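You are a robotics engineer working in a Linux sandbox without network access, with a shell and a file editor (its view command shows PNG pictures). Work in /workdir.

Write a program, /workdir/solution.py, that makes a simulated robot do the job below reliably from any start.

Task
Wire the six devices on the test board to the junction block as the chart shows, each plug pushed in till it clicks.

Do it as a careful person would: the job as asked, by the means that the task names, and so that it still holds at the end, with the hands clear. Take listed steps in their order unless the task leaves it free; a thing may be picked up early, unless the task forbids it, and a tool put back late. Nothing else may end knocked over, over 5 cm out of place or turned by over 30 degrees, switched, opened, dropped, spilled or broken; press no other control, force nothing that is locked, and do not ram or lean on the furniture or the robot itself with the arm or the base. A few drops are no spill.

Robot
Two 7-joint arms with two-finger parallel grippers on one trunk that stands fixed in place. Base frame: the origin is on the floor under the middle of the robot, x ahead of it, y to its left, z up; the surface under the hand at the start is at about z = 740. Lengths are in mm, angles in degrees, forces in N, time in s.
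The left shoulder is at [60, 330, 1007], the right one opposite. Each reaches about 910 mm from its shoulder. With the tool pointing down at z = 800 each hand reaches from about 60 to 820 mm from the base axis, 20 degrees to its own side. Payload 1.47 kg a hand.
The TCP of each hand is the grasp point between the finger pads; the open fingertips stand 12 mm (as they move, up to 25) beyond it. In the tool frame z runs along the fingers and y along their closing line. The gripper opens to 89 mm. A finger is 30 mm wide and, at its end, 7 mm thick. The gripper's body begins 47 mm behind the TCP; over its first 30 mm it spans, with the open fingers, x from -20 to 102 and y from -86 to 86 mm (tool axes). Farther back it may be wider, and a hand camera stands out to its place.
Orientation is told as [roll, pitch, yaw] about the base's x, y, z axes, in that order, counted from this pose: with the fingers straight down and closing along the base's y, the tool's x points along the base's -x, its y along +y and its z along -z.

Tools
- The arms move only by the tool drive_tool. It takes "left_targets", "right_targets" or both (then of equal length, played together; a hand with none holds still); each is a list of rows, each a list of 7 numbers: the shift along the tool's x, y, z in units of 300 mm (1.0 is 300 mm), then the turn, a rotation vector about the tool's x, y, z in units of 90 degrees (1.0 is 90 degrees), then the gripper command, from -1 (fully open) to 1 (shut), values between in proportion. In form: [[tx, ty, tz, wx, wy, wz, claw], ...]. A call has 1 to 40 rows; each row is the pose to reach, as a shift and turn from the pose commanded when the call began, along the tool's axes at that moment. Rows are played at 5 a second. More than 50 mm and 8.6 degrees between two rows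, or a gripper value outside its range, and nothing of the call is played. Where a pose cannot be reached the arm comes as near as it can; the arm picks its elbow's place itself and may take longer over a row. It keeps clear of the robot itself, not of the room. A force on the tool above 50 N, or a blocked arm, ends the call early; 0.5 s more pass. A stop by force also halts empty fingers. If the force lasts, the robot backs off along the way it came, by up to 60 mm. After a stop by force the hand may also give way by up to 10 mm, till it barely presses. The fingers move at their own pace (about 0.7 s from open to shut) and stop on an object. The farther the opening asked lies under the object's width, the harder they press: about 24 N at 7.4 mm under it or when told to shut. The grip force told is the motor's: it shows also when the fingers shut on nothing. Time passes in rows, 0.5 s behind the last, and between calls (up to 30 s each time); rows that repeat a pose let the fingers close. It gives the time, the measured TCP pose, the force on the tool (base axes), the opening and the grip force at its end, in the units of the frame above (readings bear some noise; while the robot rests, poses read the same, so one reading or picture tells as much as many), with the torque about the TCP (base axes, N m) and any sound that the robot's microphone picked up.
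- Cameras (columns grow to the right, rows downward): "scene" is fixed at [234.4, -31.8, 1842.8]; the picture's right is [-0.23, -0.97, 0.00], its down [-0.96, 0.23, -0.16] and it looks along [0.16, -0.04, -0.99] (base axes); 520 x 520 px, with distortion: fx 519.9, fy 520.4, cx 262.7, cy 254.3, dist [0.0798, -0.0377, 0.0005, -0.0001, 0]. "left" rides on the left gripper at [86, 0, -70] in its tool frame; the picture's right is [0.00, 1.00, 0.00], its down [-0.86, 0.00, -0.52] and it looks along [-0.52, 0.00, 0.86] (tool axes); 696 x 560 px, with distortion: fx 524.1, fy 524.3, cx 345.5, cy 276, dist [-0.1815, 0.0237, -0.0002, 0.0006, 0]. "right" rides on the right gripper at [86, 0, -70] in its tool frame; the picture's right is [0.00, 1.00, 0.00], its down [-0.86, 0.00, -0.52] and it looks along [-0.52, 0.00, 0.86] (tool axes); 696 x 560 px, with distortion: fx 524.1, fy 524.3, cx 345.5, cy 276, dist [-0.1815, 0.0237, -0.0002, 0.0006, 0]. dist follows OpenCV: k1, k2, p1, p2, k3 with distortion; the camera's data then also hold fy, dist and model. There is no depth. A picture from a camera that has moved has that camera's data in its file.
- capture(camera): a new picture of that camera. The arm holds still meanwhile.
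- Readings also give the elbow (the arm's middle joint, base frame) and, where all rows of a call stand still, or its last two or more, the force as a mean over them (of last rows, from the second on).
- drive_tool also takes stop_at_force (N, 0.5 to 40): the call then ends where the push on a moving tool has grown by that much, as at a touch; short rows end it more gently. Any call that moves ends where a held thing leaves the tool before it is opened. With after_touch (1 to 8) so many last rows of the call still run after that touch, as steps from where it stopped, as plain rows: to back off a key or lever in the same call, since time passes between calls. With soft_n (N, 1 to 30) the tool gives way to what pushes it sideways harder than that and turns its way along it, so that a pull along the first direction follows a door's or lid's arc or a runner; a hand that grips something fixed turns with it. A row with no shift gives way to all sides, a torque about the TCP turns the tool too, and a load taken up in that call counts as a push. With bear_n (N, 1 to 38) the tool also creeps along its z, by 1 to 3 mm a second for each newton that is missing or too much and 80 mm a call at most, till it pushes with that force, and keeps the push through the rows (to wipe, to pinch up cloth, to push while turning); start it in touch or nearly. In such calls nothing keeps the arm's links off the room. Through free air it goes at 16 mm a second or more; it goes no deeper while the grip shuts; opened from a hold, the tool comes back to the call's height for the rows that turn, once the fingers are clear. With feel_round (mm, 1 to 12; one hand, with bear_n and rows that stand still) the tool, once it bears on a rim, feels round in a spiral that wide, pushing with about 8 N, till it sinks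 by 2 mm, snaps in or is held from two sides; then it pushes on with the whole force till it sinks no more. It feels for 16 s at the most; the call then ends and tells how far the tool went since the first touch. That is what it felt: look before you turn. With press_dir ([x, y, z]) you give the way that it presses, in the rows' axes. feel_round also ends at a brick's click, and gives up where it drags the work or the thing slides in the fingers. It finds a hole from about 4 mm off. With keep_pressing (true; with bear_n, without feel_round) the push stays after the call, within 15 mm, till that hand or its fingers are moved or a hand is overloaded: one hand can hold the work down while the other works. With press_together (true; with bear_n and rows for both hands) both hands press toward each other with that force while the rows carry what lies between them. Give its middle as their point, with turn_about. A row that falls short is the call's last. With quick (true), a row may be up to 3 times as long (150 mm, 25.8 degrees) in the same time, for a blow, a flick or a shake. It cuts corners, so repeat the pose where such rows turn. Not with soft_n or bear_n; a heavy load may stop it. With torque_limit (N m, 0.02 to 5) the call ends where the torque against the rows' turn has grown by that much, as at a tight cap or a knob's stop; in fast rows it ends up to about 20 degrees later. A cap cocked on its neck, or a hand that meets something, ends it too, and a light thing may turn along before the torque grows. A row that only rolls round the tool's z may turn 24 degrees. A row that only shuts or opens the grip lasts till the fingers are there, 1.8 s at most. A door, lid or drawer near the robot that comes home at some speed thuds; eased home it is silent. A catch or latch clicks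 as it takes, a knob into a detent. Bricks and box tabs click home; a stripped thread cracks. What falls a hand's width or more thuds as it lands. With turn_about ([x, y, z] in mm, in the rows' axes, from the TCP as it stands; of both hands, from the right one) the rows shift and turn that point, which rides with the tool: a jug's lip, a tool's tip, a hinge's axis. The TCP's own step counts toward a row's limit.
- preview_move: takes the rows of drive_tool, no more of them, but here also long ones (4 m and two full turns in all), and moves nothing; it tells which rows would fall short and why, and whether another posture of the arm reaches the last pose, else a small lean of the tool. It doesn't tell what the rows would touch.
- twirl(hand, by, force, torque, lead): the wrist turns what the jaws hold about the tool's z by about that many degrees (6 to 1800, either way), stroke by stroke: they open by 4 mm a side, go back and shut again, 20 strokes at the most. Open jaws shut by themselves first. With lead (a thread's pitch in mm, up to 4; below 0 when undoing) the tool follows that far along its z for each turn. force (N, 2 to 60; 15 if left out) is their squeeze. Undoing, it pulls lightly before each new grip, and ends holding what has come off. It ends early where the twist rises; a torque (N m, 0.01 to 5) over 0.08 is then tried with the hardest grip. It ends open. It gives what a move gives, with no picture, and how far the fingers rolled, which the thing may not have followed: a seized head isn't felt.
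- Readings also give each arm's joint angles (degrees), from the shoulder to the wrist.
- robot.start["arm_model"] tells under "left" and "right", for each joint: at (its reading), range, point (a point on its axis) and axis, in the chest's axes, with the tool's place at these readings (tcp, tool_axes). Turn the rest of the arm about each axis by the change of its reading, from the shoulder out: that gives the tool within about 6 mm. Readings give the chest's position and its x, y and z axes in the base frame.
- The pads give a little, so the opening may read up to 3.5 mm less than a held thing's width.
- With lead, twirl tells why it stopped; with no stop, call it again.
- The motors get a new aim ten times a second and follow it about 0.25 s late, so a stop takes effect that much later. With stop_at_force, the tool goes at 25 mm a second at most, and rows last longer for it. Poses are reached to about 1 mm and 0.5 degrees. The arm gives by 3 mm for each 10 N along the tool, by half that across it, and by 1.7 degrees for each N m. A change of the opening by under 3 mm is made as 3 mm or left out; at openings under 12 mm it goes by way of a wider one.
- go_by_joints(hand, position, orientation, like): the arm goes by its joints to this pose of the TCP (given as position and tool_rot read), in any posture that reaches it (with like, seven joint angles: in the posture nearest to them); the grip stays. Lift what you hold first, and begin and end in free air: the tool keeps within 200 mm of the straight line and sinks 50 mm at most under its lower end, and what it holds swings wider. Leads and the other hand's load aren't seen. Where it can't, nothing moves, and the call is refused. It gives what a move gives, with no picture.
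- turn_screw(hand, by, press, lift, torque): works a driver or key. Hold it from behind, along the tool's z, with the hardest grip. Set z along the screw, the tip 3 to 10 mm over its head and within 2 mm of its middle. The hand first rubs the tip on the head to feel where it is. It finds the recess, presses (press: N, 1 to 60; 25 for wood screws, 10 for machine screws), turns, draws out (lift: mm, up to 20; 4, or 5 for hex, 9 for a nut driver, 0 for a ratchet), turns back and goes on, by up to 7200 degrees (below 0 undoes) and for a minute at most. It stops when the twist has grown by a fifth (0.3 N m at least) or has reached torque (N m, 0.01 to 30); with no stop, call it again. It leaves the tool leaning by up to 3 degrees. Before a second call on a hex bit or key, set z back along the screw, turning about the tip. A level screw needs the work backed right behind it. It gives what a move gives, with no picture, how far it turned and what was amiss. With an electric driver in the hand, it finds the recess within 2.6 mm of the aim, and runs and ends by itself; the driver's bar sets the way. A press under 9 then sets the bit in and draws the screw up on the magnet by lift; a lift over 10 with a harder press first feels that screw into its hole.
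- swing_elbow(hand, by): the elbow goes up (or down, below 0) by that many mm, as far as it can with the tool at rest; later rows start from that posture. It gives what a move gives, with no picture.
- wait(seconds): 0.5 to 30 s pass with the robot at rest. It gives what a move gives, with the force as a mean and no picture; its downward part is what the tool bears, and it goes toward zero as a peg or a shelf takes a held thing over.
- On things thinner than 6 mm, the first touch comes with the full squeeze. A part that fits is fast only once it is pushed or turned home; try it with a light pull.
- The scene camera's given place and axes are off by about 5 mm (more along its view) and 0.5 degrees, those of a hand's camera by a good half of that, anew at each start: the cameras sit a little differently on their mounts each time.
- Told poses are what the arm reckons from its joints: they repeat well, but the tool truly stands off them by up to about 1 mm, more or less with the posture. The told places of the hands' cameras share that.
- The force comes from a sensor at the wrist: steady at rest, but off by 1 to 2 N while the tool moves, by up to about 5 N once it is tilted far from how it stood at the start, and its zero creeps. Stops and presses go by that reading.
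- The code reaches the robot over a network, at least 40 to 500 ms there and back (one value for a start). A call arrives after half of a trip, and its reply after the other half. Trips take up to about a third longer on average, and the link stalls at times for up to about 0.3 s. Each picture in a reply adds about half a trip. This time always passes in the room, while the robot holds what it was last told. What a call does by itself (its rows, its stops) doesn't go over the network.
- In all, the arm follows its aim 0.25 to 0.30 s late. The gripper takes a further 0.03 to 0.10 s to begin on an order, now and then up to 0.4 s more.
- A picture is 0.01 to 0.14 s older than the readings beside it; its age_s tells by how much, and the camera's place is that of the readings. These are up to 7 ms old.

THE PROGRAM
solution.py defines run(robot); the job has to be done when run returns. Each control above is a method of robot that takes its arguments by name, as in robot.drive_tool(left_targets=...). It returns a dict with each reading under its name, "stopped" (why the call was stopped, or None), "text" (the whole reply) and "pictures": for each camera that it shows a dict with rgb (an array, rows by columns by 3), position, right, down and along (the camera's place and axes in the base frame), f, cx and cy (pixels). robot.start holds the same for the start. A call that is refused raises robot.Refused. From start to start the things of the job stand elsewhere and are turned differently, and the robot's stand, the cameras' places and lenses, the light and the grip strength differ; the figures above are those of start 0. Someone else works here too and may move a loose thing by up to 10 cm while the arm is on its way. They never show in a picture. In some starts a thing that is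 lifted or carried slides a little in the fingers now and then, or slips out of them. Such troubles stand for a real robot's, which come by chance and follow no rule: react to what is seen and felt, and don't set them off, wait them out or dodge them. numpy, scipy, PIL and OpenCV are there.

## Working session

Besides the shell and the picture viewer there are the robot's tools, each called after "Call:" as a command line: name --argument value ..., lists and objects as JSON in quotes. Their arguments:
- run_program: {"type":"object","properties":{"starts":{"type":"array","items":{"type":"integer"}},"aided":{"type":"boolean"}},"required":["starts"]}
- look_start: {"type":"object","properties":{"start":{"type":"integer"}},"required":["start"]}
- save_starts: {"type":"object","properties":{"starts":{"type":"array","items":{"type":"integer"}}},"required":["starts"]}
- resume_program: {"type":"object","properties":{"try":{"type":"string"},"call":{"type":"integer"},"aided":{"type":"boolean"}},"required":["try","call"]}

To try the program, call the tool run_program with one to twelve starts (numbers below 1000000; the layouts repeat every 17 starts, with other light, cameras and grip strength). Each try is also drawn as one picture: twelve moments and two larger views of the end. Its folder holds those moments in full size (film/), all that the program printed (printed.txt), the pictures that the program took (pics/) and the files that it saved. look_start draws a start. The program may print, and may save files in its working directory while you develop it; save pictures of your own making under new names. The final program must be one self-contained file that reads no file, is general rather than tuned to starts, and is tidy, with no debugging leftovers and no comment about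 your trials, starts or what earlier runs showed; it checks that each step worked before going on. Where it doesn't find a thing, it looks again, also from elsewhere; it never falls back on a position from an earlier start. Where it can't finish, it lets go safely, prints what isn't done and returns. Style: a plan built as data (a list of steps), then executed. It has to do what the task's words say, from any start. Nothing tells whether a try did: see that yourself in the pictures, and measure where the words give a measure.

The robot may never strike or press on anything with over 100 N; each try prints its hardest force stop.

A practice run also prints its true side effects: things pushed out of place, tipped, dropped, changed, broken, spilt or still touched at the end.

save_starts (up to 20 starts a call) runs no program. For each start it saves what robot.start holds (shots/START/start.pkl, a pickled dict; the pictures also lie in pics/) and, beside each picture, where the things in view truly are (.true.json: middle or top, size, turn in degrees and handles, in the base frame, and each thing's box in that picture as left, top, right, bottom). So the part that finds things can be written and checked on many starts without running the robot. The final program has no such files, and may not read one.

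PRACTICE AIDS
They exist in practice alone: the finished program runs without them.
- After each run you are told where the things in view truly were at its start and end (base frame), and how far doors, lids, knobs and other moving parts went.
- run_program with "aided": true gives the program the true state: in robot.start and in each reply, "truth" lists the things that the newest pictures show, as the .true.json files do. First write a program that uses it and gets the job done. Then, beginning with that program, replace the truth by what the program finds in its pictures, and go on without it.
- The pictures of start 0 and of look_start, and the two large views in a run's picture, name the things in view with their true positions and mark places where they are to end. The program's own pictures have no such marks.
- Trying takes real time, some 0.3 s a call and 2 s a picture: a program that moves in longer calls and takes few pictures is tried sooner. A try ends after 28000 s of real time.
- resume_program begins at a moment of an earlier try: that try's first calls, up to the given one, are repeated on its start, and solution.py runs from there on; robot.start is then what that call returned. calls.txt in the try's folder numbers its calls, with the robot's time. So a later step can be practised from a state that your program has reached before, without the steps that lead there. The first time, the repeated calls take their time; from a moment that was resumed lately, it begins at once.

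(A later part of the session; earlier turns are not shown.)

```bash
cd /workdir; cat src/20_plugs.py; cat src/25_map.py; cat src/40_hand.py
```

```text
# ---------------------------------------------------------------- plugs on the table

CABLE_THICKNESS = 5.0
PLUG_RADIUS = 7.5
PLUG_HALF_LENGTH = 25.0
# A plug from its boot to its nose: distance from its middle, and radius there.
PLUG_OUTLINE = np.array([(-26.0, 3.2), (-18.0, 4.5), (-15.5, 7.5), (16.0, 7.5), (16.1, 4.5), (25.0, 4.5)])
# The rims round it: distance from its middle, radius, the angle in view, and the sides that may be the lighter one
# (1 toward the nose, -1 toward the boot).
PLUG_RIMS = np.array([(-26.0, 3.2, 70.0, -1.0, -1.0), (-15.3, 7.5, 60.0, -1.0, -1.0), (-15.3, 7.5, 40.0, -1.0, -1.0),
                      (2.1, 7.4, 25.0, 1.0, 1.0), (15.6, 7.5, 35.0, -1.0, 1.0), (25.0, 4.5, 30.0, 0.0, 1.0)])
PLUG_Z = TABLE_Z + PLUG_RADIUS


@dataclass(eq=False)
class Plug:
    """A plug lying on the table; its nose points toward the azimuth."""
    middle: np.ndarray
    azimuth: float
    colour: str
    score: float = 0.0

    def overlaps(self, other):
        return np.linalg.norm(self.middle - other.middle) < 12.0

    def gap_to(self, other):
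        """How differently two plugs lie; two degrees count as a mm."""
        return np.linalg.norm(self.middle - other.middle) + abs(wrap(self.azimuth - other.azimuth)) / 2


@dataclass(frozen=True)
class Part:
    """A part to take a plug by: how far along the plug the fingers come down, its width, and their opening."""
    along: float
    width: float
    opening: float


BODY, NOSE, BOOT = Part(-3.7, 15.0, 28.0), Part(33.0, 9.0, 18.0), Part(-33.0, 6.0, 16.0)
CABLE = Part(0.0, CABLE_THICKNESS, 24.0)


def plug_zones(along, across):
    """Which points of a plug's plane lie on its dark nose, on its metal ring and on its coloured body."""
    return [(along > start) & (along < end) & (np.abs(across) < half)
            for start, end, half in ((17.5, 24.0, 3.2), (4.0, 14.5, 4.6), (-13.0, 0.0, 4.6))]


class TableView:
    """What a view shows of the blue table: how far each pixel is covered, how light it is and whether yellow."""

    def __init__(self, view):
        self.view = view
        rgb = cv2.GaussianBlur(view.rgb.astype(np.float32), (0, 0), 0.9)
        light = rgb.mean(axis=-1) + 1.0
        blue = (rgb[..., 2] - rgb[..., 0]) / (3.0 * light)
        counts, edges = np.histogram(blue, np.arange(-0.05, 0.25, 0.004))
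        counts = ndimage.gaussian_filter1d(counts / blue.size, 1.5)
        peaks = np.flatnonzero((counts == ndimage.maximum_filter1d(counts, 11)) & (counts > 0.012))
        mat_blue = edges[peaks[-1]] + 0.002 if len(peaks) else 1.0
        lack = mat_blue - 0.012 - blue
        full_lack = np.maximum(0.8 * ndimage.maximum_filter(lack, 5) - 0.04, 0.06)
        self.cover = np.clip(lack / full_lack, 0.0, 1.0).astype(np.float32)
        self.light = np.log(light).astype(np.float32)
        self.yellow = np.float32(rgb[..., 2] < 0.35 * (rgb[..., 0] + rgb[..., 1]))

    def covered(self, points):
        return self.view.sample(points, self.cover)

    def beyond_outline(self, along, across, middle, azimuth):
        """How far points of the plug's plane lie outside its outline as the camera sees it."""
        sight = middle - self.view.place
        lean_along, lean_across = (sight @ level(azimuth + turn) / sight[2] for turn in (0.0, 90.0))
        across = np.abs(across) / np.hypot(1.0, lean_across)
        beyond = np.inf
        for share in (-0.9, -0.5, 0.0, 0.5, 0.9):
            place = along - share * lean_along * np.interp(along, *PLUG_OUTLINE.T)
            side = across - np.interp(place, *PLUG_OUTLINE.T) * np.sqrt(1.0 - share ** 2)
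            shoulder = np.minimum(place - 16.0, across - 4.5)
            beyond = np.minimum(beyond, np.max([side, place - PLUG_HALF_LENGTH,
                                                np.where(place > 16.0, shoulder, side)], axis=0))
        return beyond

    def fit_plug(self, middle, azimuth):
        """The plug that best explains the picture near a guess; None if it is no plug."""
        along, across = grid(np.zeros(3), 30, 14, 0.7).transpose(2, 0, 1)[:2]
        beyond = self.beyond_outline(along, across, middle, azimuth)
        edge = -np.tanh(beyond / 0.8) * (np.abs(beyond) < 3.0) * (along > -24.0)

        nose, ring, body = plug_zones(along, across)
        contrast = 0.15 * np.abs(edge).sum() * (ring / ring.sum() - nose / nose.sum())

        def laid(values):
            return grid(middle + [values[0], values[1], 0.0], 30, 14, 0.7,
                        level(azimuth + 3.0 * values[2]), level(azimuth + 3.0 * values[2] + 90.0))

        def misfit(values):
            points = laid(values)
            return -np.sum(edge * self.covered(points) + contrast * self.view.sample(points + 4.0 * UP, self.light))

        best = minimize(misfit, np.zeros(3), method="Nelder-Mead",
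                        options={"initial_simplex": 1.5 * np.eye(4, 3), "xatol": 0.1, "fatol": 1.0, "maxfev": 120}).x
        points = laid(best)
        if not self.view.shows(points[beyond < 1.0]).all():
            return None
        cover, light = self.covered(points), self.view.sample(points + 4.0 * UP, self.light)
        inside, round_it = beyond < -1.5, (beyond > 1.5) & (beyond < 4.0) & (along > -24.0)
        score = cover[inside].mean() - cover[round_it].mean()
        yellow = self.view.sample(points + 4.0 * UP, self.yellow)
        colour = "yellow" if yellow[body].mean() > 0.5 else "grey"
        dark, middling = np.median(light[nose]), np.median(light[body])
        shiny_ring = (np.percentile(light[ring], 80) > dark + 0.6 and yellow[ring].mean() < 0.5
                      and (colour == "yellow" or np.percentile(light[ring], 90) > middling + 0.28))
        if score > 0.3 and cover[inside].mean() > 0.88 and middling > dark + 0.25 and shiny_ring:
            return Plug(middle + [best[0], best[1], 0.0], wrap(azimuth + 3.0 * best[2]), colour, score)
        return None

    def plugs(self, board, centre, half_x, half_y):
        """The plugs in a rectangle of the table, off the board."""
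        step = 1.5
        points = grid(np.append(centre[:2], PLUG_Z), half_x + 30, half_y + 30, step)
        cover, light = self.covered(points), self.view.sample(points + 4.0 * UP, self.light)
        offsets, azimuths, scores = grid(np.zeros(3), 33, 33, step), np.arange(-180.0, 180.0, 10.0), []
        for azimuth in azimuths:
            along, across = offsets @ level(azimuth), np.abs(offsets @ level(azimuth + 90.0))
            beyond = np.maximum(across - np.interp(along, *PLUG_OUTLINE.T), along - PLUG_HALF_LENGTH)
            inside, round_it = (beyond < -1.0) & (along > -24.0), (beyond > 2.0) & (beyond < 5.0) & (along > -24.0)
            nose, ring, _ = plug_zones(along, across)
            shape, contrast = inside / inside.sum() - round_it / round_it.sum(), ring / ring.sum() - nose / nose.sum()
            scores.append(cv2.filter2D(cover, -1, shape) + 0.4 * np.minimum(cv2.filter2D(light, -1, contrast), 0.8))
        score = np.max(scores, axis=0) * (self.view.shows(points) & ~board.spans(points, 5.0))
        turn = np.argmax(scores, axis=0)
        found = []
        for i, j in np.argwhere((score == ndimage.maximum_filter(score, 7)) & (score > 0.55)):
            plug = self.fit_plug(points[i, j], azimuths[turn[i, j]])
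            if plug is not None and not board.spans(plug.middle, 5.0):
                found.append(plug)
        return distinct(found)


def distinct(plugs):
    """Of sightings of one plug, keep the best."""
    kept = []
    for plug in sorted(plugs, key=lambda plug: -plug.score):
        if not any(plug.overlaps(other) for other in kept):
            kept.append(plug)
    return kept


def identify(expected, seen, others):
    """The seen plug that is the expected one, rather than one of the others, which may have been nudged."""
    unknown = 60.0
    costs = [[(plug.gap_to(expected) + abs(wrap(plug.azimuth - expected.azimuth)) / 2) / 3,
              *(plug.gap_to(other) for other in others), *[unknown] * len(seen)] for plug in seen]
    pairs = zip(*linear_sum_assignment(np.reshape(costs, (len(seen), 1 + len(others) + len(seen)))))
    return next((seen[row] for row, column in pairs if column == 0), None)


class TableMap:
    """What the pictures so far tell of the table: where loose plugs lie, and where it is bare."""
    STEP = 2.0

    def __init__(self, board):
        self.board = board
        self.points = grid(np.array([board.origin[0] - 100.0, board.origin[1], TABLE_Z + 2.0]), 320, 760, self.STEP)
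        self.bare, self.yellow = np.zeros((2, *self.points.shape[:2]), bool)
        self.plugs = []

    def update(self, view):
        """Take in a view, and tell the plugs that it shows."""
        table, shown = TableView(view), view.shows(self.points)
        if not shown.any():
            return []
        self.bare[shown] = table.covered(self.points)[shown] < 0.45
        self.yellow[shown] = view.sample(self.points, table.yellow)[shown] > 0.3
        low, high = self.points[shown].min(axis=0), self.points[shown].max(axis=0)
        found = table.plugs(self.board, (low + high) / 2, *(high - low)[:2] / 2)
        unseen = [plug for plug in self.plugs if not view.shows(grid(plug.middle, 35, 35, 35)).all()
                  and not any(plug.overlaps(other) for other in found)]
        self.plugs = unseen + found
        return found

    def lookup(self, values, points, order=1):
        """The values of an array over the map at some points; zero off the map."""
        places = np.moveaxis((points - self.points[0, 0])[..., :2] / self.STEP, -1, 0)
        return ndimage.map_coordinates(values, places, output=float, order=order)

    def bare_without(self, plug):
        """Where the table will be bare once a plug's lead is lifted, as far as that lead can be told from others."""
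        wide = ndimage.binary_dilation(ndimage.binary_opening(~self.bare, np.ones((17, 17))), iterations=2)
        leads, _ = ndimage.label(ndimage.binary_dilation(~self.bare & ~wide), np.ones((3, 3)))
        own, *others = (self.lookup(leads, one.middle[None], 0)[0] for one in (plug, *self.plugs))
        return self.bare | (leads == own) if own > 0 and others.count(own) <= 2 else self.bare

    def bulky(self):
        """Where things lie that are thicker than a cable."""
        return ndimage.binary_dilation(ndimage.binary_opening(~self.bare, np.ones((5, 5))), None, 5, ~self.bare)

    def clearance(self, bare):
        """How far each point of the map is from the nearest one that is not bare."""
        return ndimage.distance_transform_edt(bare) * self.STEP

    def crowding(self, plug, part, taken):
        """The share of the fingers' room on both sides of a plug's part that is taken."""
        along, across = level(plug.azimuth), level(plug.azimuth + 90.0)
        strips = [grid(plug.middle + part.along * along + side * (part.opening + FINGER_THICKNESS) / 2 * across,
                       FINGER_HALF_WIDTH + 3.0, 4.0, 2.0, along, across) for side in (-1.0, 1.0)]
        return self.lookup(taken, np.array(strips)).mean()

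    def cable_stretches(self, colour):
        """Straight stretches of cable with room for the fingers, each told like a plug; those far from the board first."""
        ahead = self.board.from_base(self.points)[..., 0]
        coloured = ndimage.binary_dilation(self.yellow, iterations=2) == (colour == "yellow")
        cable, taken = np.float32(~self.bare & coloured), np.float32(~self.bare)
        offsets, stretches = grid(np.zeros(3), 32, 32, self.STEP), []
        for azimuth in np.arange(0.0, 180.0, 10.0):
            along, across = np.abs(offsets @ level(azimuth)), np.abs(offsets @ level(azimuth + 90.0))
            line, sides = (along < 20.0) & (across < 1.5), (along < 20.0) & (across > 7.0) & (across < 22.0)
            score = cv2.filter2D(cable, -1, line / line.sum()) - 5.0 * cv2.filter2D(taken, -1, sides / sides.sum())
            stretches += [Plug(np.append(self.points[i, j, :2], PLUG_Z), azimuth, colour, score[i, j] - ahead[i, j] / 500)
                          for i, j in np.argwhere((score > 0.8) & (ahead < PLATE_FRONT - 30.0))]
        return distinct(stretches)

    def forget(self, plug):
        """Take a plug's lead off the map, as it is lifted."""
        self.bare = self.bare_without(plug)
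        self.plugs = [other for other in self.plugs if not other.overlaps(plug)]


# ---------------------------------------------------------------- the arms

class ArmModel:
    """An arm's kinematics, to foresee its postures and choose those that keep clear of the joints' ends."""

    def __init__(self, model, chest):
        self.rest = np.radians(model["at"])
        self.limits = np.radians(model["range"]).T
        self.points = np.array(model["point"]) + chest
        self.axes = np.array([unit(axis) for axis in model["axis"]])
        self.tcp = np.array(model["tcp"]) + chest
        self.tool = Rotation.from_matrix(np.transpose(model["tool_axes"])).as_matrix()
        self.shoulder = self.points[0]

    def forward(self, joints):
        """The joints' places and axes, the TCP and the tool's axes."""
        turns = Rotation.from_rotvec(self.axes * (joints - self.rest)[:, None]).as_matrix()
        turn, shift, points, axes = np.eye(3), np.zeros(3), [], []
        for point, axis, own_turn in zip(self.points, self.axes, turns):
            points.append(turn @ point + shift)
            axes.append(turn @ axis)
            shift = shift + turn @ (point - own_turn @ point)
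            turn = turn @ own_turn
        return np.array(points), np.array(axes), turn @ self.tcp + shift, turn @ self.tool

    def step(self, joints, aim, wish=np.zeros(7)):
        """The least change of the joints that takes the tool toward an aim, apart from a wished change."""
        points, axes, tcp, tool = self.forward(joints)
        jacobian = np.hstack([np.cross(axes, tcp - points) / 1000, axes]).T
        miss = np.append((aim.place - tcp) / 1000, Rotation.from_matrix(aim.axes @ tool.T).as_rotvec())
        change = jacobian.T @ np.linalg.solve(jacobian @ jacobian.T + 1e-4 * np.eye(6), miss - jacobian @ wish)
        return np.clip(joints + change + wish, *self.limits)

    def ease(self, joints, aim):
        """About how many degrees are left till a joint's end, a low elbow or wrist, or the elbow at the trunk."""
        points, _, tcp, _ = self.forward(joints)
        elbow, wrist = points[3], points[5]
        return min(np.degrees(np.min(np.abs(joints - self.limits))), 40.0 - 5.0 * np.linalg.norm(aim.place - tcp),
                   (elbow[2] - TABLE_Z - 200.0) / 4.0, (wrist[2] - TABLE_Z - 80.0) / 3.0,
                   (np.linalg.norm(elbow[:2] - TRUNK) - 100.0) / 5.0)

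    def ease_along(self, joints, poses):
        """The least ease on a path; the arm follows it with the least change of its joints."""
        least = self.ease(joints, poses[0])
        for start, end in zip(poses, poses[1:]):
            for share in np.linspace(0.0, 1.0, 2 + int(start.rows_to(end, 200.0)))[1:]:
                aim = start.toward(end, share)
                joints = self.step(self.step(joints, aim), aim)
                least = min(least, self.ease(joints, aim))
                if least <= 0.0:
                    return least
        return least

    def posture(self, pose, swivel):
        """Joint angles for a pose, with the wrist unwound and the elbow swivelled outward by an angle."""
        joints = np.radians([0.0, 40.0, 0.0, 90.0, 0.0, 50.0, 0.0])
        first = Pose(self.forward(joints)[2], 0.0, 0.0)
        for share in np.clip(np.linspace(-0.3, 1.2, 32), 0.0, 1.0):
            wish = 0.4 * (np.radians(swivel) - joints[2]) * np.eye(7)[2]
            joints = self.step(joints, first.toward(pose, share), wish)
        return self.step(joints, pose)

    def best_posture(self, poses):
        """The posture to begin a path in, and the least ease that it leads to."""
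        best, most = None, -np.inf
        for swivel in (0.0, 45.0, -30.0, 70.0, 90.0, 110.0, 130.0):
            joints = self.posture(poses[0], swivel)
            ease = min(self.ease_along(joints, poses), 20.0)
            if ease > most + 2.0:
                best, most = joints, ease
            if most >= 18.0:
                break
        return best, most


class Hand:
    """One arm with its gripper and camera."""

    def __init__(self, robot, side):
        self.robot, self.side = robot, side
        self.outward = 1.0 if side == "left" else -1.0
        self.arm = ArmModel(robot.start["arm_model"][side], np.array(robot.start["chest position"]))
        self.reply = robot.start
        self.mount_error = np.zeros(6)
        self.board = None
        self.opening = FULL_OPENING
        self.sounds = ""
        self.rest = Pose(np.array([380.0, self.outward * 540.0, TABLE_Z + 330.0]), self.outward * 20.0, CAMERA_LEAN)
        self.pose = Pose(self.place, 0.0, 0.0)
        self.resume_from_readings()

    def reading(self, name):
        return np.array(self.reply[f"{self.side}_{name}"])

    @property
    def place(self):
        return self.reading("position")

    @property
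    def force(self):
        return self.reading("ft_force")

    @property
    def width(self):
        return float(self.reading("width"))

    @property
    def holds(self):
        return self.opening == 0.0 and self.width > 1.5

    @property
    def axes(self):
        return Rotation.from_euler("xyz", self.reading("tool_rot"), degrees=True).as_matrix() @ FINGERS_DOWN

    def resume_from_readings(self):
        """Take the measured pose as the commanded one, as the robot does after a stop."""
        axes = self.aimed_axes = self.axes
        azimuth = self.pose.azimuth + wrap(azimuth_of(axes[:, 1]) + 90.0 - self.pose.azimuth)
        self.pose = Pose(self.place, azimuth, np.degrees(np.arctan2(axes[2, 0], -axes[2, 2])))

    def heading(self, point):
        return azimuth_of(point - self.arm.shoulder)

    def reaches(self, poses):
        return self.arm.best_posture(poses)[1] > 5.0

    def play(self, poses, **options):
        """Play poses as rows; True if all of them were played."""
        claw = 1.0 - 2.0 * self.opening / FULL_OPENING
        for first in range(0, len(poses), 40):
            part, back = poses[first:first + 40], self.aimed_axes.T
            rows = [[*(back @ (pose.place - self.pose.place) / 300.0),
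                     *(Rotation.from_matrix(back @ pose.axes).as_rotvec(degrees=True) / 90.0), claw]
                    for pose in part]
            try:
                self.reply = self.robot.drive_tool(**{f"{self.side}_targets": np.array(rows).tolist()}, **options)
            except self.robot.Refused as refusal:
                raise Trouble(f"a move of the {self.side} hand was refused ({refusal})") from refusal
            self.pose, self.aimed_axes = part[-1], part[-1].axes
            self.sounds += "".join(line for line in self.reply["text"].splitlines() if line.startswith("heard"))
            if self.reply["stopped"] or "out of reach" in self.reply["text"]:
                self.resume_from_readings()
                return False
        return True

    def path(self, waypoints, speed, ramp=3):
        """Rows through the waypoints at no more than this speed (mm/s), which builds up over some rows."""
        corners = [self.pose, *waypoints]
        lengths = [max(start.rows_to(end, speed), 1e-3) for start, end in zip(corners, waypoints)]
        ends = np.cumsum([0.0, *lengths])
        count = int(np.ceil(ends[-1] + ramp - 1.0)) if ends[-1] > 0.5 else 1
        pace = np.minimum(np.minimum(np.arange(1, count + 1), np.arange(count, 0, -1)), ramp)
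        rows = []
        for along in np.cumsum(pace) / pace.sum() * ends[-1]:
            leg = min(np.searchsorted(ends, along) - 1, len(lengths) - 1)
            rows.append(corners[leg].toward(corners[leg + 1], (along - ends[leg]) / lengths[leg]))
        return rows

    def move(self, *waypoints, speed=220.0, ramp=3, opening=None, settle=0):
        """Go through the waypoints and rest for some rows; where the body is in the way, raise the elbow."""
        if opening is not None:
            self.opening = opening
        for lift in (100.0, None):
            if self.play(self.path(waypoints, speed, ramp) + [waypoints[-1]] * settle):
                return
            if not lift or "robot's body" not in self.reply["text"]:
                raise Trouble(f"the {self.side} hand did not arrive ({self.reply['stopped'] or 'out of reach'})")
            with suppress(self.robot.Refused):
                self.reply = self.robot.swing_elbow(hand=self.side, by=lift)

    def touch(self, goal, force=3.0):
        """Creep toward the goal; True if something is met on the way."""
        return not self.play(self.path([goal], 11.0, 1), stop_at_force=force)

    def grip(self, opening):
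        """Set the fingers and tell the opening that they came to."""
        self.opening = opening
        self.play([self.pose])
        return self.width

    def swing(self, pose, joints):
        """Go through free air by the joints; False if the arm finds no way."""
        orientation = Rotation.from_matrix(pose.axes @ FINGERS_DOWN.T).as_euler("xyz", degrees=True)
        try:
            self.reply = self.robot.go_by_joints(hand=self.side, position=pose.place.tolist(),
                                                 orientation=orientation.tolist(), like=np.degrees(joints).tolist())
        except self.robot.Refused:
            return False
        self.pose = pose
        self.resume_from_readings()
        return True

    def swing_to(self, pose, *ahead):
        """Go to a pose, into a posture that suits the poses ahead; if need be, by way of a plain pose."""
        joints, _ = self.arm.best_posture([pose, *ahead])
        if not self.swing(pose, joints):
            plain = Pose(np.array([420.0, self.outward * 330.0, TABLE_Z + 330.0]), 0.0, 0.0)
            self.swing(plain, self.arm.posture(plain, 0.0))
            if not self.swing(pose, joints):
                self.move(pose)

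    def prepare(self, *ahead):
        """Change the posture where the present one would not do for the poses ahead."""
        path = [self.pose, *ahead]
        ease = self.arm.ease_along(np.radians(self.reading("joint angles")), path)
        if ease < 12.0:
            joints, most = self.arm.best_posture(path)
            if most > ease + 3.0:
                self.swing(self.pose, joints)

    def rise(self):
        if self.place[2] < TRAVEL_Z - 10.0:
            self.move(self.pose.at_height(TRAVEL_Z))

    @property
    def parked(self):
        return np.linalg.norm(self.place - self.rest.place) < 20.0

    def park(self):
        if not self.parked:
            self.rise()
            self.swing_to(self.rest)

    def picture(self):
        return self.robot.capture(camera=self.side)["pictures"][self.side]

    def look(self):
        return View(self.picture(), self.mount_error, self.width)
```

```bash
cd /workdir; cat src/45_ways.py
```

```text
# ---------------------------------------------------------------- grips and ways

# The fingers take a plug at a slant, with the camera on the side of its cable. Raising the
# fingers by a right angle then stands the plug on its nose, and the wrist stays clear of the table.
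PICK_TILT, PLUG_IN_TILT, CARRY_TILT = -20.0, 70.0, 50.0
NOSE_IN_TOOL = np.array([-26.9, 0.0, 33.1])
RELEASE_OPENING = 22.0
SEAT_DEPTH = 10.0
# At this height a lead's second plug hangs clear of the table, so far ahead of the TCP.
HANGING_Z, HANGING_AHEAD = TABLE_Z + 460.0, 70.0
# It is lowered onto the table at one distance from the socket, and drawn to the other.
LANDING_DISTANCE, TAIL_DISTANCE = 280.0, 235.0
# How far from its socket the free plug of a lead can be taken without a pull.
SLACK_DISTANCE = 290.0
# How far from its shoulder a hand picks things up with ease.
EASY_REACH = 680.0
# Speeding up over one period of the hanging lead keeps it from swinging.
SWING_ROWS = 6
# The lower rim of the camera and of the gripper's body, in the tool's axes.
GRIPPER_RIM = np.array([(x, y, -47.0) for x, half in ((102.0, 25.0), (60.0, 25.0), (20.0, 60.0), (-20.0, 60.0))
                        for y in (-half, 0.0, half)])


@dataclass
class Grip:
    """A way to take a lying plug: the tool's tilt and turn from the plug's azimuth, and the fingers' height."""
    hand: Hand
    part: Part = BODY
    tilt: float = PICK_TILT
    turn: float = 180.0
    height: float = 0.6

    def pose(self, plug):
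        """The fingers round the plug, with their lowest corner just on the table."""
        heading = self.hand.heading(plug.middle)
        azimuth = heading + wrap(plug.azimuth + self.turn - heading)
        sine, cosine = np.sin(np.radians(abs(self.tilt))), np.cos(np.radians(self.tilt))
        to_axis = FINGER_REACH - (PLUG_RADIUS - FINGER_HALF_WIDTH * sine) / cosine
        spot = plug.middle + self.part.along * level(plug.azimuth)
        return Pose(spot - to_axis * tool_axes(azimuth, self.tilt)[:, 2], azimuth, self.tilt)

    def way(self, plug):
        pose = self.pose(plug)
        return [pose.shifted(130.0 * UP), pose, pose.shifted(100.0 * UP)]

    def close_look(self, plug):
        heading = self.hand.heading(plug.middle)
        azimuth = heading + np.clip(self.pose(plug).azimuth - heading, -130.0, 130.0)
        return looking_at(plug.middle, 280.0, azimuth, 20.0)

    def hits(self, plug, margin=0.0):
        """Whether the gripper would meet the devices or the plugs in them."""
        pose = self.pose(plug)
        ahead, left, up = self.hand.board.from_base(pose.place + GRIPPER_RIM @ pose.axes.T).T
        return np.any((ahead > np.where(up < 62.0, -40.0, -24.0) - margin) & (ahead < PLATE_BACK + margin)
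                      & (np.abs(left) < PLATE_END + margin) & (up < 110.0))


@dataclass
class Hold:
    """How a plug sits in the fingers: its shift toward the wrist and along the tool's y, and its pitch."""
    inward: float = 0.0
    aside: float = 0.0
    pitch: float = 0.0

    @property
    def tilt(self):
        """The tool's tilt that stands the plug upright."""
        return PLUG_IN_TILT - self.pitch

    @property
    def axes(self):
        """In the tool's axes: toward the wrist, aside, and toward the plug's nose."""
        return tool_axes(0.0, self.tilt).T * [-1.0, -1.0, -1.0]

    @property
    def nose(self):
        pivot = NOSE_IN_TOOL - 32.0 * Hold().axes[:, 2]
        return pivot + self.axes @ [self.inward, self.aside, 32.0]

    def nose_of(self, hand):
        """Where the plug's nose is, by the hand's measured pose."""
        return hand.place + hand.axes @ self.nose

    def nose_at(self, place, azimuth, lean=0.0):
        """The pose that has the plug's nose at a place, and the plug upright but for a lean."""
        return Pose(place - tool_axes(azimuth, self.tilt - lean) @ self.nose, azimuth, self.tilt - lean)


def see_hold(hand, view):
    """Measure how the plug sits in the fingers, by the rims round it."""
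    light = np.log(cv2.GaussianBlur(view.rgb.astype(np.float32).mean(axis=-1), (0, 0), 0.8) + 10.0)
    along, radius, in_view, *lighter = PLUG_RIMS.T[..., None]
    angles = np.radians(in_view * np.linspace(-1.0, 1.0, 7))
    shifts = grid(np.zeros(3), 6.0, 2.4, 0.2)[:, ::2].reshape(-1, 1, 3)
    holds, scores = [Hold(pitch=pitch) for pitch in np.arange(-18.0, 18.1, 0.5)], []
    for hold in holds:
        sides = []
        for size in (radius - 0.35, radius + 0.35):
            rims = np.dstack(np.broadcast_arrays(size * np.cos(angles), size * np.sin(angles), along - PLUG_HALF_LENGTH))
            points = hold.nose + (rims.reshape(-1, 3) + shifts) @ hold.axes.T
            sides.append(view.sample(hand.place + points @ hand.axes.T, light))
        edges = np.tanh((sides[1] - sides[0]) / 0.15).reshape(-1, *angles.shape)
        scores.append(np.maximum(edges * lighter[0], edges * lighter[1]).mean(axis=(1, 2))
                      - 0.003 * abs(hold.pitch) - 0.004 * np.linalg.norm(shifts[:, 0], axis=1))
    i, j = np.unravel_index(np.argmax(scores), np.shape(scores))
    log("HOLD", np.array([*shifts[j, 0, :2], holds[i].pitch]), round(float(-scores[i][j]), 2))
    if scores[i][j] < 0.42:
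        raise Trouble("the plug has moved in the fingers")
    return Hold(*shifts[j, 0, :2], holds[i].pitch)


def way_in(hand, socket):
    """Poses of approach, hover, seat and retreat; the tool is turned outward to ease the wrist."""
    azimuth = hand.board.yaw + hand.outward * (20.0 if socket in PORTS else 30.0)
    mouth, hold = hand.board.socket(socket), Hold()
    seat = hold.nose_at(mouth - SEAT_DEPTH * UP, azimuth)
    back = seat.shifted(-28.0 * seat.axes[:, 2])
    away = Pose(back.place + 140.0 * UP - 50.0 * level(azimuth), azimuth, CARRY_TILT - 10.0)
    return [hold.nose_at(mouth + 100.0 * UP, azimuth, PLUG_IN_TILT - CARRY_TILT),
            hold.nose_at(mouth + 42.0 * UP, azimuth), seat, back, away]


def hanging_over(spot, azimuth):
    return Pose(spot - HANGING_AHEAD * level(azimuth), azimuth, CARRY_TILT).at_height(HANGING_Z)


def way_up(hand, place):
    """The pose that lifts a lead from a place till it hangs free, clear of the board."""
    ahead, left, _ = hand.board.from_base(place)
    spot = hand.board.to_base([np.clip(ahead, -190.0, -130.0), left, 0.0])
    return replace(hanging_over(spot, hand.heading(spot) + hand.outward * 30.0), tilt=CAMERA_LEAN)


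@dataclass
class Lay:
    """How a link is begun: which hand takes a plug to which socket, and which way the tail is laid from there."""
    hand: Hand
    colour: str
    socket: str
    direction: float

    def on_table(self, distance, turn=0.0):
        foot = np.append(self.hand.board.socket(self.socket)[:2], PLUG_Z)
        return foot + distance * level(self.direction + self.hand.outward * turn)

    @property
    def tail(self):
        """How the second plug comes to lie; the bend of its cable turns it a little."""
        return Plug(self.on_table(TAIL_DISTANCE, -5.0), self.direction + self.hand.outward * 19.0, self.colour)

    def way_down(self):
        """Poses that land the hanging plug and then draw it toward the socket, so that the cable stays straight."""
        approach = way_in(self.hand, self.socket)[0]
        over = hanging_over(self.on_table(LANDING_DISTANCE), approach.azimuth)
        return [over, *(over.toward(approach, share).at_height(TABLE_Z + height)
                        for share, height in ((0.0, 425.0), (0.08, 395.0), (0.15, 340.0))), approach]

    def way_from(self, place):
        return [way_up(self.hand, place), *self.way_down(), *way_in(self.hand, self.socket)[1:]]


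# ---------------------------------------------------------------- handling a plug

# The steps of pushing a plug home: the force, and how far the hand leans ahead to free a plug that sticks.
PUSHES = ((7.0, 0.0), (12.0, 0.0), (16.0, 0.0), (19.0, 0.0), (20.5, 0.0), (20.5, 1.5), (20.5, -1.5),
          (21.0, 3.0), (21.0, -3.0), (24.0, 0.0), (27.0, 0.0), (30.0, 0.0))
# The tries at a socket: how far ahead of it the nose comes down, to shove aside a cable that lies across it,
# and where the plug is aimed, ahead and to the left of the socket as seen.
AIMS = ((0.0, 0.0, 0.0), (12.0, 0.0, 0.0), (-12.0, 0.0, 0.0), (12.0, -1.7, 0.0), (-12.0, 1.7, 0.0),
        (12.0, 0.0, 1.7), (-12.0, 0.0, -1.7))


def shut_on(hand, part):
    if not part.width - 3.5 < hand.grip(0.0) < BODY.width + 2.6:
        hand.grip(part.opening)
        raise Trouble("the fingers did not close on a plug")


def take(grip, plug, lift):
    """Feel for the table beside a plug, shut the fingers and lift it."""
    hand, pose = grip.hand, grip.pose(plug)
    hand.move(grip.way(plug)[0], pose.shifted(22.0 * UP), opening=grip.part.opening)
    if not hand.touch(pose.shifted(-4.0 * UP)) or hand.place[2] > pose.place[2] + grip.height + 2.0:
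        raise Trouble("the fingers did not come down on the table")
    hand.play([hand.pose.at_height(max(hand.pose.place[2] + 0.6, pose.place[2] + grip.height - 1.0))])
    shut_on(hand, grip.part)
    hand.move(pose.shifted(lift * UP))


def set_down(grip, plug):
    """Lay the held plug on the table like the given one, and let go."""
    hand, pose = grip.hand, grip.pose(plug)
    hand.move(pose.at_height(hand.place[2]), pose.shifted(25.0 * UP), speed=150.0)
    hand.touch(pose.shifted(-4.0 * UP))
    hand.play([hand.pose.shifted(1.0 * UP)])
    hand.grip(grip.part.opening)
    hand.rise()


def push_home(hand, hold, mouth):
    """Push the held plug into the socket under it; True if it clicks.

    The arm gives way along the tool's x and in its tilt, so the push is built up against both, in steps.
    Each step also yields to the sideways force, and keeps the fingers over the socket.
    """
    azimuth = hand.pose.azimuth
    ahead, aside, stiff = level(azimuth), level(azimuth + 90.0), tool_axes(azimuth, hold.tilt)[:, 0]

    def press(push, lean):
        force = hand.force - free
        aim[:] += (np.clip(0.7 * ((mouth - hold.nose_of(hand)) @ ahead + lean), -4.0, 4.0) * ahead
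                   + np.clip(0.3 * (force @ aside), -2.0, 2.0) * aside
                   + np.clip(0.8 * (force[2] - push), -5.0, 20.0) * stiff)
        hand.play([hold.nose_at(aim, azimuth, 0.08 * push)] * 3)

    aim = mouth + 5.0 * UP
    for _ in range(4):
        hand.move(hold.nose_at(aim, azimuth), speed=60.0, settle=2)
        miss = (mouth - hold.nose_of(hand)) * [1.0, 1.0, 0.0]
        if np.linalg.norm(miss) < 0.45:
            break
        aim += 0.8 * miss
    free, hand.sounds = hand.force, ""
    aim -= 8.0 * UP
    hand.move(hold.nose_at(aim, azimuth), speed=15.0)
    depths = []
    for push, lean in PUSHES:
        press(push, lean)
        depths.append(mouth[2] - hold.nose_of(hand)[2])
        log("PUSH", push, lean, (np.array([ahead, aside, UP]) @ (hold.nose_of(hand) - mouth)).round(1), (np.array([ahead, aside, UP]) @ (hand.force - free)).round(1))
        on_the_rim = len(depths) == 3 and depths[2] < max(depths[0] + 1.0, 2.0)
        if "snap" in hand.sounds or on_the_rim or depths[-1] > SEAT_DEPTH + 1.5:
            break
    press(4.0, 0.0)
    return "snap" in hand.sounds


def plug_in(hand, socket):
    """Bring the held plug over a socket, aim it by sight and push it home."""
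    approach, hover, seat, back, away = way_in(hand, socket)
    hand.move(approach, speed=150.0)
    hand.prepare(hover, seat, back, away)
    for shove, ahead, left in AIMS:
        hand.move(hover, speed=120.0, settle=2)
        view = hand.look()
        hold, ring = see_hold(hand, view), find_ring(view, hand.board.socket(socket), 3.0)
        log("RING", socket, None if ring is None else (ring - hand.board.socket(socket)).round(1))
        mouth = hand.board.socket(socket) if ring is None else ring
        if shove:
            hand.move(*(hold.nose_at(mouth + hand.board.axes @ [share * shove, 0.0, height], hover.azimuth)
                        for share, height in ((1.0, 25.0), (1.0, 2.5), (-0.5, 2.5))), speed=25.0)
        if push_home(hand, hold, mouth + hand.board.axes @ [ahead, left, 0.0]):
            return
        slid = hold.nose_of(hand)[2] < mouth[2] - SEAT_DEPTH
        hand.move(hand.pose.shifted(22.0 * UP), speed=40.0)
        if slid:
            break
    raise Trouble(f"the plug did not click into the {socket}")


def back_off(hand, socket):
    """Let go of the plug in a socket, and draw the fingers away from it."""
    *_, seat, back, away = way_in(hand, socket)
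    hand.grip(RELEASE_OPENING)
    hand.move(hand.pose.shifted(back.place - seat.place), away, speed=150.0)


def unplug(hand, socket):
    """Take the plug in a socket and draw it out; the hand begins at the end of its way in."""
    approach, hover, seat, back, _ = way_in(hand, socket)
    hand.move(back, speed=120.0, opening=RELEASE_OPENING + 2.0, settle=2)
    if hand.touch(seat, 6.0) and np.linalg.norm(hand.place - seat.place) > 5.0:
        hand.move(back, speed=60.0)
        raise Trouble(f"the fingers do not get round the plug in the {socket}")
    shut_on(hand, BODY)
    hand.move(seat.shifted(12.0 * seat.axes[:, 0]), hover, speed=25.0)
    hand.move(approach)
```

```bash
cd /workdir; cat src/50_job.py; cat e2.py dev.py
```

```text
# ---------------------------------------------------------------- the work

@dataclass
class LooseEnd:
    """The second plug of a lead: the socket of the first, how it lies or should lie, and the tries left at it."""
    anchor: str
    plug: Plug
    tries: int = 3


class Job:
    """The state of the work, and the actions that a plan is made of."""

    def __init__(self, robot):
        self.hands = [Hand(robot, side) for side in ("left", "right")]
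        self.board = self.table = self.loose_end = None
        self.links = {}
        self.seated = {}
        self.tried_plugs, self.tried_lays, self.missed_takes = [], [], []

    def hand_on(self, side):
        return self.hands[0 if side > 0.0 else 1]

    def other(self, hand):
        return self.hand_on(-hand.outward)

    def bring(self, hand, pose, *ahead):
        """Bring an empty hand to a pose in free air, with the other hand out of its way."""
        self.other(hand).park()
        hand.rise()
        hand.swing_to(pose.at_height(max(pose.place[2], TRAVEL_Z)), pose, *ahead)
        if pose.place[2] < TRAVEL_Z or hand.opening < FULL_OPENING:
            hand.move(pose, opening=FULL_OPENING, settle=0 if hand.opening == FULL_OPENING else 3)

    def make_ready(self, hand, way):
        """Have a hand at work, in a posture for a way."""
        if hand.parked or not self.other(hand).parked:
            self.bring(hand, *way)
        else:
            hand.prepare(*way)

    def park(self):
        for hand in self.hands:
            hand.park()

    def let_go(self):
        """After a trouble, lay down what is held and raise the hands."""
        for hand in self.hands:
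            if hand.holds:
                with suppress(Trouble):
                    hand.rise()
                    inward = self.board.from_base(hand.place)[1] - hand.outward * 50.0
                    along_table = Plug(self.board.to_base([-190.0, inward, PLUG_RADIUS]), hand.outward * -90.0, "")
                    self.lay_down(Grip(hand), self.free_place(hand, self.loose_end.plug if self.loose_end else along_table))
            if hand.opening == 0.0:
                hand.grip(BODY.opening)
            with suppress(Trouble):
                hand.rise()

    # ------------------------------------------------------------ getting to know the place

    def find_board(self):
        for y in (-1.0, -200.0, 200.0):
            hand = self.hand_on(y)
            self.bring(hand, looking_at(np.array([560.0, y, TABLE_Z]), 420.0))
            self.board = find_board([hand.look()])
            if self.board:
                return
        raise Trouble("the junction block is not in view")

    def calibrate(self, hand):
        """Look at the sockets from several sides, to learn how the camera sits on its mount."""
        poses = [looking_at(self.board.to_base([0.0, hand.outward * left, 45.0]), distance,
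                            hand.outward * azimuth, tilt)
                 for left, distance, azimuth, tilt in ((60, 240, -65, 20), (160, 240, 65, 20),
                                                       (220, 230, 20, 31), (110, 210, 20, 60))]
        self.bring(hand, *poses)
        pictures = [hand.picture()]
        for pose in poses[1:]:
            hand.move(pose)
            pictures.append(hand.picture())
        hand.mount_error, hand.board = fit_mount(pictures, self.board)
        self.board, self.table = hand.board, TableMap(hand.board)

    def read_chart(self):
        foot, facing, hand = self.board.to_base([PLATE_BACK + 70.0, 0.0, 0.0]), 0.0, self.hands[0]
        for distance in (460.0, 460.0, 520.0, 420.0):
            self.bring(hand, looking_at(foot + 20.0 * UP, distance, facing / 2, 68.0))
            view = hand.look()
            with suppress(Trouble):
                foot, facing = find_chart(view, self.board)
                self.links = {link.device: link for link in read_chart(view, foot, facing)}
                return
            hand = self.hand_on(foot[1])
        raise Trouble("the chart cannot be read")

    def survey(self):
        """Map the table in front of the board, beginning on the side of the hand that is at work."""
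        side = -1.0 if self.hands[0].parked else 1.0
        for ahead, left in ((-170, 420), (-200, 140), (-200, -140), (-170, -420)):
            hand = self.hand_on(side * left)
            self.bring(hand, looking_at(self.board.to_base([ahead, side * left, 0.0]), 440.0, 0.0, 20.0))
            self.table.update(hand.look())

    # ------------------------------------------------------------ picking up

    def look_for(self, hand, plug, ahead):
        """Find a plug where it lay or was laid, and see it from close by."""
        rivals = self.table.plugs if self.loose_end else []
        others = [other for other in rivals if other is not plug and other.colour == plug.colour]
        close = True
        for turn in (40.0, -40.0, 0.0, 0.0):
            for looker in (hand, self.other(hand)):
                pose = (Grip(looker).close_look(plug) if close else
                        looking_at(plug.middle, 400.0, looker.heading(plug.middle) + looker.outward * turn, 20.0))
                if looker.reaches([pose]):
                    break
            self.bring(looker, pose, *(ahead if looker is hand and hand.reaches([pose, *ahead]) else ()))
            seen = [other for other in self.table.update(looker.look()) if other.colour == plug.colour]
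            found = identify(plug, seen, others)
            log("FOUND", close, found and ((found.middle - plug.middle).round()[:2], round(wrap(found.azimuth - plug.azimuth)), 'crowd', round(self.table.crowding(found, BODY, ~self.table.bare), 2), 'hits', Grip(hand).hits(found)))
            if found and close and np.linalg.norm(found.middle - plug.middle) < 60.0:
                return found
            plug, close = found or plug, found is not None
        self.loose_end = None
        raise Trouble(f"the {plug.colour} plug is not where it should be")

    def free_place(self, hand, plug):
        """A place near a plug where it would lie free for a hand to pick up.

        A cable can be drawn or swung round, but not pushed, so the plug keeps away from where its cable comes from.
        """
        if self.loose_end:
            root, farthest = np.append(self.board.socket(self.loose_end.anchor)[:2], PLUG_Z), SLACK_DISTANCE
        else:
            root, farthest = plug.middle - TAIL_DISTANCE * level(plug.azimuth), 2 * TAIL_DISTANCE
        grip, choices, clearance = Grip(hand), [], self.table.clearance(self.table.bare)
        for distance, direction, turn in product(np.arange(TAIL_DISTANCE, farthest, 10.0), np.arange(0.0, 360.0, 3.0),
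                                                 (0.0, -25.0, 25.0)):
            place = Plug(root + distance * level(direction), wrap(direction + turn), plug.colour)
            if self.board.from_base(place.middle)[0] < PLATE_FRONT:
                room = self.table.lookup(clearance, place.middle + np.outer([-35.0, 0.0, 25.0], level(place.azimuth)))
                stretch = max(np.linalg.norm(place.middle - hand.arm.shoulder) - EASY_REACH, 0.0)
                choices.append((0.05 * place.gap_to(plug) + 0.25 * abs(turn) + stretch - min(*room, 40.0), place))
        for _, place in sorted(choices, key=lambda choice: choice[0]):
            if not grip.hits(place, 28.0) and abs(grip.pose(place).azimuth - hand.heading(place.middle)) < 165.0:
                return place
        raise Trouble("there is no free place on the table")

    def misses(self, grip, plug):
        """How often such a grip has failed at a plug."""
        return sum((old.part, old.height) == (grip.part, grip.height) and plug.overlaps(old_plug)
                   for old, old_plug in self.missed_takes)

    def lift(self, grip, plug, height, ahead):
        self.make_ready(grip.hand, grip.way(plug) + ahead)
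        try:
            take(grip, plug, height)
        except Trouble:
            self.missed_takes.append((grip, plug))
            raise
        self.table.forget(plug)

    def lay_down(self, grip, place):
        if self.loose_end:
            self.loose_end.plug = place
        set_down(grip, place)

    def shift(self, hand, plug):
        """Take a plug by any grip that fits, above the cables round it, and lay it where it is handy."""
        place, bulky = self.free_place(hand, plug), self.table.bulky()

        def cost(grip):
            return self.table.crowding(plug, grip.part, bulky) + 0.03 * (grip.part != BODY) + 0.3 * self.misses(grip, plug)

        grips = [Grip(mover, part, tilt, turn, CABLE_THICKNESS) for mover, part, tilt, turn
                 in product((hand, self.other(hand)), (BODY, NOSE, BOOT), (0.0, 20.0), (180.0, 0.0))]
        for grip in sorted(grips, key=cost):
            way = grip.way(plug) + grip.way(place)
            if not grip.hits(plug) and abs(way[0].azimuth - way[-1].azimuth) < 180.0 and grip.hand.reaches(way):
                log("SHIFT", grip.hand.side, plug.middle[:2], round(plug.azimuth), place.middle[:2], round(place.azimuth), grip.part.along, grip.tilt, grip.turn, [round(float(cost(g)), 2) for g in grips[:12:4]])
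                self.lift(grip, plug, 50.0, grip.way(place))
                self.lay_down(grip, place)
                return place
        raise Trouble(f"the {plug.colour} plug cannot be reached")

    def draw_out(self, colour):
        """Lift a loose lead by its cable and drag it along the table, to bring its plugs into the open."""
        for stretch, hand, turn in product(self.table.cable_stretches(colour), self.hands, (180.0, 0.0)):
            grip = Grip(hand, CABLE, 0.0, turn)
            left = np.clip(self.board.from_base(stretch.middle)[1], -150.0, 150.0)
            start, end = (self.board.to_base([-180.0, left + hand.outward * way, PLUG_RADIUS]) for way in (-30.0, 300.0))
            place = replace(stretch, middle=end)
            way = [grip.pose(stretch).at_height(HANGING_Z), replace(grip.pose(place), place=start).at_height(HANGING_Z),
                   grip.way(place)[0]]
            if not (self.misses(grip, stretch) or grip.hits(stretch)) and hand.reaches(grip.way(stretch) + way):
                log("DRAW", hand.side, stretch.middle[:2], stretch.azimuth, end[:2])
                self.lift(grip, stretch, 50.0, way)
                hand.move(*way, speed=120.0, ramp=SWING_ROWS)
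                set_down(grip, place)
                return
        raise Trouble(f"no loose {colour} lead is in view")

    def awkwardness(self, grip, plug):
        """Zero where the gripper is free to take a plug; more the more is in its way."""
        return self.table.crowding(plug, BODY, ~self.table.bare) + 0.3 * grip.hits(plug)

    def pick_up(self, hand, plug, ahead):
        """Take a plug for plugging in; where it lies awkwardly, shift it first."""
        grip = Grip(hand)
        for _ in range(4):
            plug = self.look_for(hand, plug, grip.way(plug) + ahead)
            if self.loose_end:
                self.loose_end.plug = plug
            if self.awkwardness(grip, plug) < 0.03 and not self.misses(grip, plug) and hand.reaches(grip.way(plug)):
                self.lift(grip, plug, 100.0, ahead)
                return
            plug = self.shift(hand, plug)
        raise Trouble(f"the {plug.colour} plug does not lie free")

    # ------------------------------------------------------------ the first end of a lead

    def lays(self, link, hand, bare):
        """For each socket of a link that the hand serves, the lay with the most room for the tail, and its cost."""
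        clearance = self.table.clearance(bare)

        def cost(lay):
            spots = np.array([lay.on_table(*spot) for spot in product((185.0, 220.0, 255.0, 290.0), (-12.0, -4.0, 6.0))])
            room = np.minimum(self.table.lookup(clearance, spots), 45.0)
            repeats = sum(np.linalg.norm(old.tail.middle - lay.tail.middle) < 50.0 for old in self.tried_lays)
            toward_edge = abs(lay.direction - self.board.yaw) - 122.0
            return 15.0 * repeats + 0.2 * toward_edge + 8.0 * Grip(hand).hits(lay.tail, 5.0) - 1.2 * room.mean()

        for socket in (link.port, link.device) if hand.outward == link.side else (link.port,):
            lay = min((Lay(hand, link.colour, socket, self.board.yaw + hand.outward * turn)
                       for turn in range(122, 147, 4)), key=cost)
            yield cost(lay), lay

    def plug_cost(self, link, hand, plug):
        """How ill a plug suits a link and a hand. The lead's bend should curl to the side where the tail is laid."""
        partner = min((other for other in self.table.plugs if other is not plug), key=plug.gap_to, default=plug)
        curl = (partner.middle - plug.middle) @ level(plug.azimuth - 90.0)
        return (150.0 * min(self.awkwardness(Grip(hand), plug), 0.5) + 20.0 * (curl * hand.outward < 0.0)
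                - 0.08 * link.side * self.board.from_base(plug.middle)[1]
                + 30.0 * sum(plug.overlaps(old) for old in self.tried_plugs))

    def strain(self, link, plug, lay):
        """A cost for the arms' coming near their limits with both ends of a lead."""
        second, (socket,) = self.hand_on(link.side), link.sockets - {lay.socket}
        eases = (lay.hand.arm.best_posture(Grip(lay.hand).way(plug) + lay.way_from(plug.middle))[1],
                 second.arm.best_posture(Grip(second).way(lay.tail) + way_in(second, socket))[1])
        return 3.0 * np.clip(12.0 - np.array(eases), 0.0, 30.0).sum()

    def loose_plugs(self, colour):
        """The plugs of a colour on the table, but for those that have failed twice."""
        return [plug for plug in self.table.plugs
                if plug.colour == colour and sum(plug.overlaps(old) for old in self.tried_plugs) < 2]

    def choose_beginning(self, link):
        """The plug to begin a link with, and its lay."""
        choices = []
        for plug in self.loose_plugs(link.colour):
            bare = self.table.bare_without(plug)
            choices += [(cost + self.plug_cost(link, hand, plug), plug, lay)
                        for hand in self.hands for cost, lay in self.lays(link, hand, bare)]
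        least, best = np.inf, None
        for cost, plug, lay in sorted(choices, key=lambda choice: choice[0]):
            if cost < least and (cost := cost + self.strain(link, plug, lay)) < least:
                least, best = cost, (plug, lay)
        if best is None:
            raise Trouble(f"no {link.colour} plug lies ready")
        log("CHOOSE", link, best[1].hand.side, best[0].middle[:2], best[1].socket, best[1].tail.middle[:2], round(best[1].direction), round(least), len(self.table.plugs))
        return best

    def lay_and_plug_in(self, lay):
        """Lift the held lead clear of all others, lay its tail down and push the held plug in."""
        hand = lay.hand
        self.tried_lays.append(lay)
        up, *ahead = lay.way_from(hand.place)
        over, above, landed, *down = lay.way_down()
        hand.move(up, speed=150.0, ramp=SWING_ROWS)
        hand.prepare(*ahead)
        hand.move(over, speed=150.0, ramp=SWING_ROWS)
        hand.move(above, speed=80.0)
        hand.move(landed, speed=25.0, settle=3)
        hand.move(*down, speed=110.0)
        plug_in(hand, lay.socket)
        self.seated[lay.socket] = hand
        self.loose_end = LooseEnd(lay.socket, lay.tail)
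        back_off(hand, lay.socket)

    def begin(self, link):
        self.survey()
        if not self.loose_plugs(link.colour):
            self.draw_out(link.colour)
            self.survey()
        plug, lay = self.choose_beginning(link)
        self.tried_plugs.append(plug)
        self.pick_up(lay.hand, plug, lay.way_from(plug.middle))
        self.lay_and_plug_in(lay)

    def begin_again(self, link, socket, tail):
        """Draw a lead's first plug out again, to lay its tail anew."""
        hand = self.seated[socket]
        self.survey()
        if tail:
            self.table.forget(tail)
        _, lay = min(self.lays(link, hand, self.table.bare), key=lambda choice: choice[0])
        log("AGAIN", link, lay.socket, lay.tail.middle[:2], round(lay.direction))
        *_, seat, back, away = way_in(hand, socket)
        self.bring(hand, away, back, seat, *lay.way_from(seat.place))
        unplug(hand, socket)
        del self.seated[socket]
        self.lay_and_plug_in(lay)

    # ------------------------------------------------------------ whole links

    def finish(self, link):
        hand, (socket,) = self.hand_on(link.side), link.sockets - self.seated.keys()
        self.loose_end.tries -= 1
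        self.pick_up(hand, self.loose_end.plug, way_in(hand, socket))
        plug_in(hand, socket)
        self.seated[socket] = hand
        self.loose_end, self.tried_plugs, self.tried_lays, self.missed_takes = None, [], [], []
        back_off(hand, socket)

    def wire(self, device):
        """Do what is still to do to join a device to its port."""
        link = self.links[device]
        seated = link.sockets & self.seated.keys()
        if seated == link.sockets:
            return
        own_end = self.loose_end if self.loose_end and self.loose_end.anchor in seated else None
        if own_end is None or own_end.tries == 0:
            self.loose_end = None
            if seated:
                self.begin_again(link, *seated, own_end and own_end.plug)
            else:
                self.begin(link)
        self.finish(link)

    def check_sockets(self):
        """Look at all sockets; one that shows its hole has lost its plug."""
        for hand in self.hands:
            self.bring(hand, looking_at(self.board.to_base([0.0, hand.outward * 150.0, 45.0]), 400.0, 0.0, 50.0))
            view = hand.look()
            for socket in list(self.seated):
                if SOCKETS[socket][1] * hand.outward > 0.0 and find_ring(view, hand.board.socket(socket), 2.0) is not None:
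                    log("EMPTY", socket)
                    del self.seated[socket]


# ---------------------------------------------------------------- the plan

@dataclass
class Step:
    """An action of the job; it is tried again after a trouble, and without a vital one the work cannot go on."""
    title: str
    action: Callable
    arguments: tuple = ()
    tries: int = 3
    vital: bool = False


def make_plan(job):
    """The devices come in an order that keeps the loops of wired leads off the sockets that are still open."""
    devices = ("signal lamp", "emergency stop", "vacuum switch", "gate switch", "tag scanner", "light barrier")
    wiring = [Step(f"wire the {device}", job.wire, (device,), tries=6) for device in devices]
    check = Step("check the sockets", job.check_sockets)
    return [Step("find the board", job.find_board, vital=True),
            *(Step(f"calibrate the {hand.side} camera", job.calibrate, (hand,), vital=True) for hand in job.hands[::-1]),
            Step("read the chart", job.read_chart, vital=True),
            *wiring, check, *wiring, check]


def carry_out(job, step):
    for _ in range(step.tries):
        try:
            step.action(*step.arguments)
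            return True
        except Trouble as trouble:
            print(f"{step.title}: {trouble}")
            log("TROUBLE", trouble)
            job.let_go()
    return False


def run(robot):
    job = Job(robot)
    for step in make_plan(job):
        if not carry_out(job, step) and step.vital:
            print(f"Could not {step.title}.")
            break
    carry_out(job, Step("clear the hands", job.park))
    open_sockets = [socket for socket in SOCKETS if socket not in job.seated]
    print(f"Not plugged in: {', '.join(open_sockets)}." if open_sockets else "All six devices are wired.")

_run0=run
def run(robot):
    try: _run0(robot)
    except Exception as e:
        import traceback; tb=traceback.extract_tb(e.__traceback__); print('EXC',repr(e),[(f.name,f.line[:60]) for f in tb[-3:]])
    robot.capture(camera='scene')


# ---- dev instrumentation
np.set_printoptions(suppress=True,precision=1,linewidth=200)
import pickle,sys,time
T0=time.time(); CAP=2200
LOG=open('log.txt','w')
def log(*a): print(*a,file=LOG,flush=True)
class Spy:
    def __init__(s,r): s.r=r; s.start=r.start; s.Refused=r.Refused; s.n=0; s.truth=r.start.get('truth'); s.pics=[]; s.last=r.start
    def __getattr__(s,name):
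        f=getattr(s.r,name)
        def g(**kw):
            s.n+=1
            if s.last['t']>CAP and not(name=='capture' and kw['camera']=='scene'): raise RuntimeError('time cap')
            fr=sys._getframe(1); who=[]
            while fr and len(who)<3:
                if fr.f_code.co_name not in('play','move','picture','look','<listcomp>','<genexpr>','<lambda>'): who.append(fr.f_code.co_name)
                fr=fr.f_back
            who='<'.join(who[:2])
            try: r=f(**kw)
            except s.Refused as e: log(s.n,who,name,'REFUSED',e); raise
            if name=='capture':
                pic=r['pictures'][kw['camera']]
                cv2.imwrite(f'c{s.n}.png',pic['rgb'][...,::-1])
                pickle.dump(dict({k:v for k,v in pic.items() if k!='rgb'},truth=r.get('truth',s.truth),who=who,cam=kw['camera'],reading={k:v for k,v in s.last.items() if k not in('pictures','truth')}),open(f'c{s.n}.pkl','wb'))
                log(s.n,who,'capture',kw['camera'])
                if 'lay_tail' in who:
                    v=View(pic)
                    for t in r.get('truth',[]):
                        q=(np.array(t['centre'])-v.place)@v.axes
                        if 'plug' in t['name'] and t['centre'][2]>755 and q[2]>200 and np.abs(q[:2]).max()<90: log('HANG',q,t['centre'])
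                return r
            if name=='preview_move': log(s.n,who,'preview',r['text']); return r
            s.last=r
            if 'truth' in r: s.truth=r['truth']
            extra=[l[:150] for l in r['text'].split('\n') if not l.startswith(('t:','left_','right_','chest','left joints','right joints'))]
            for h in('left','right'):
                if kw.get('hand')==h or h+'_targets' in kw:
                    log(s.n,who,h[0].upper(),f"t{r['t']:.0f}/{time.time()-T0:.0f}",np.array(r[h+'_position']),np.round(r[h+'_tool_rot']).astype(int),'F',np.array(r[h+'_ft_force']),'w',r[h+'_width'],'j',np.round(r[h+'_joint angles']).astype(int),extra or '')
            if name=='wait': log(s.n,who,'wait',r['left_ft_force'],r['right_ft_force'],extra or '')
            return r
        return g
_run=run
def run(robot): _run(Spy(robot))
```

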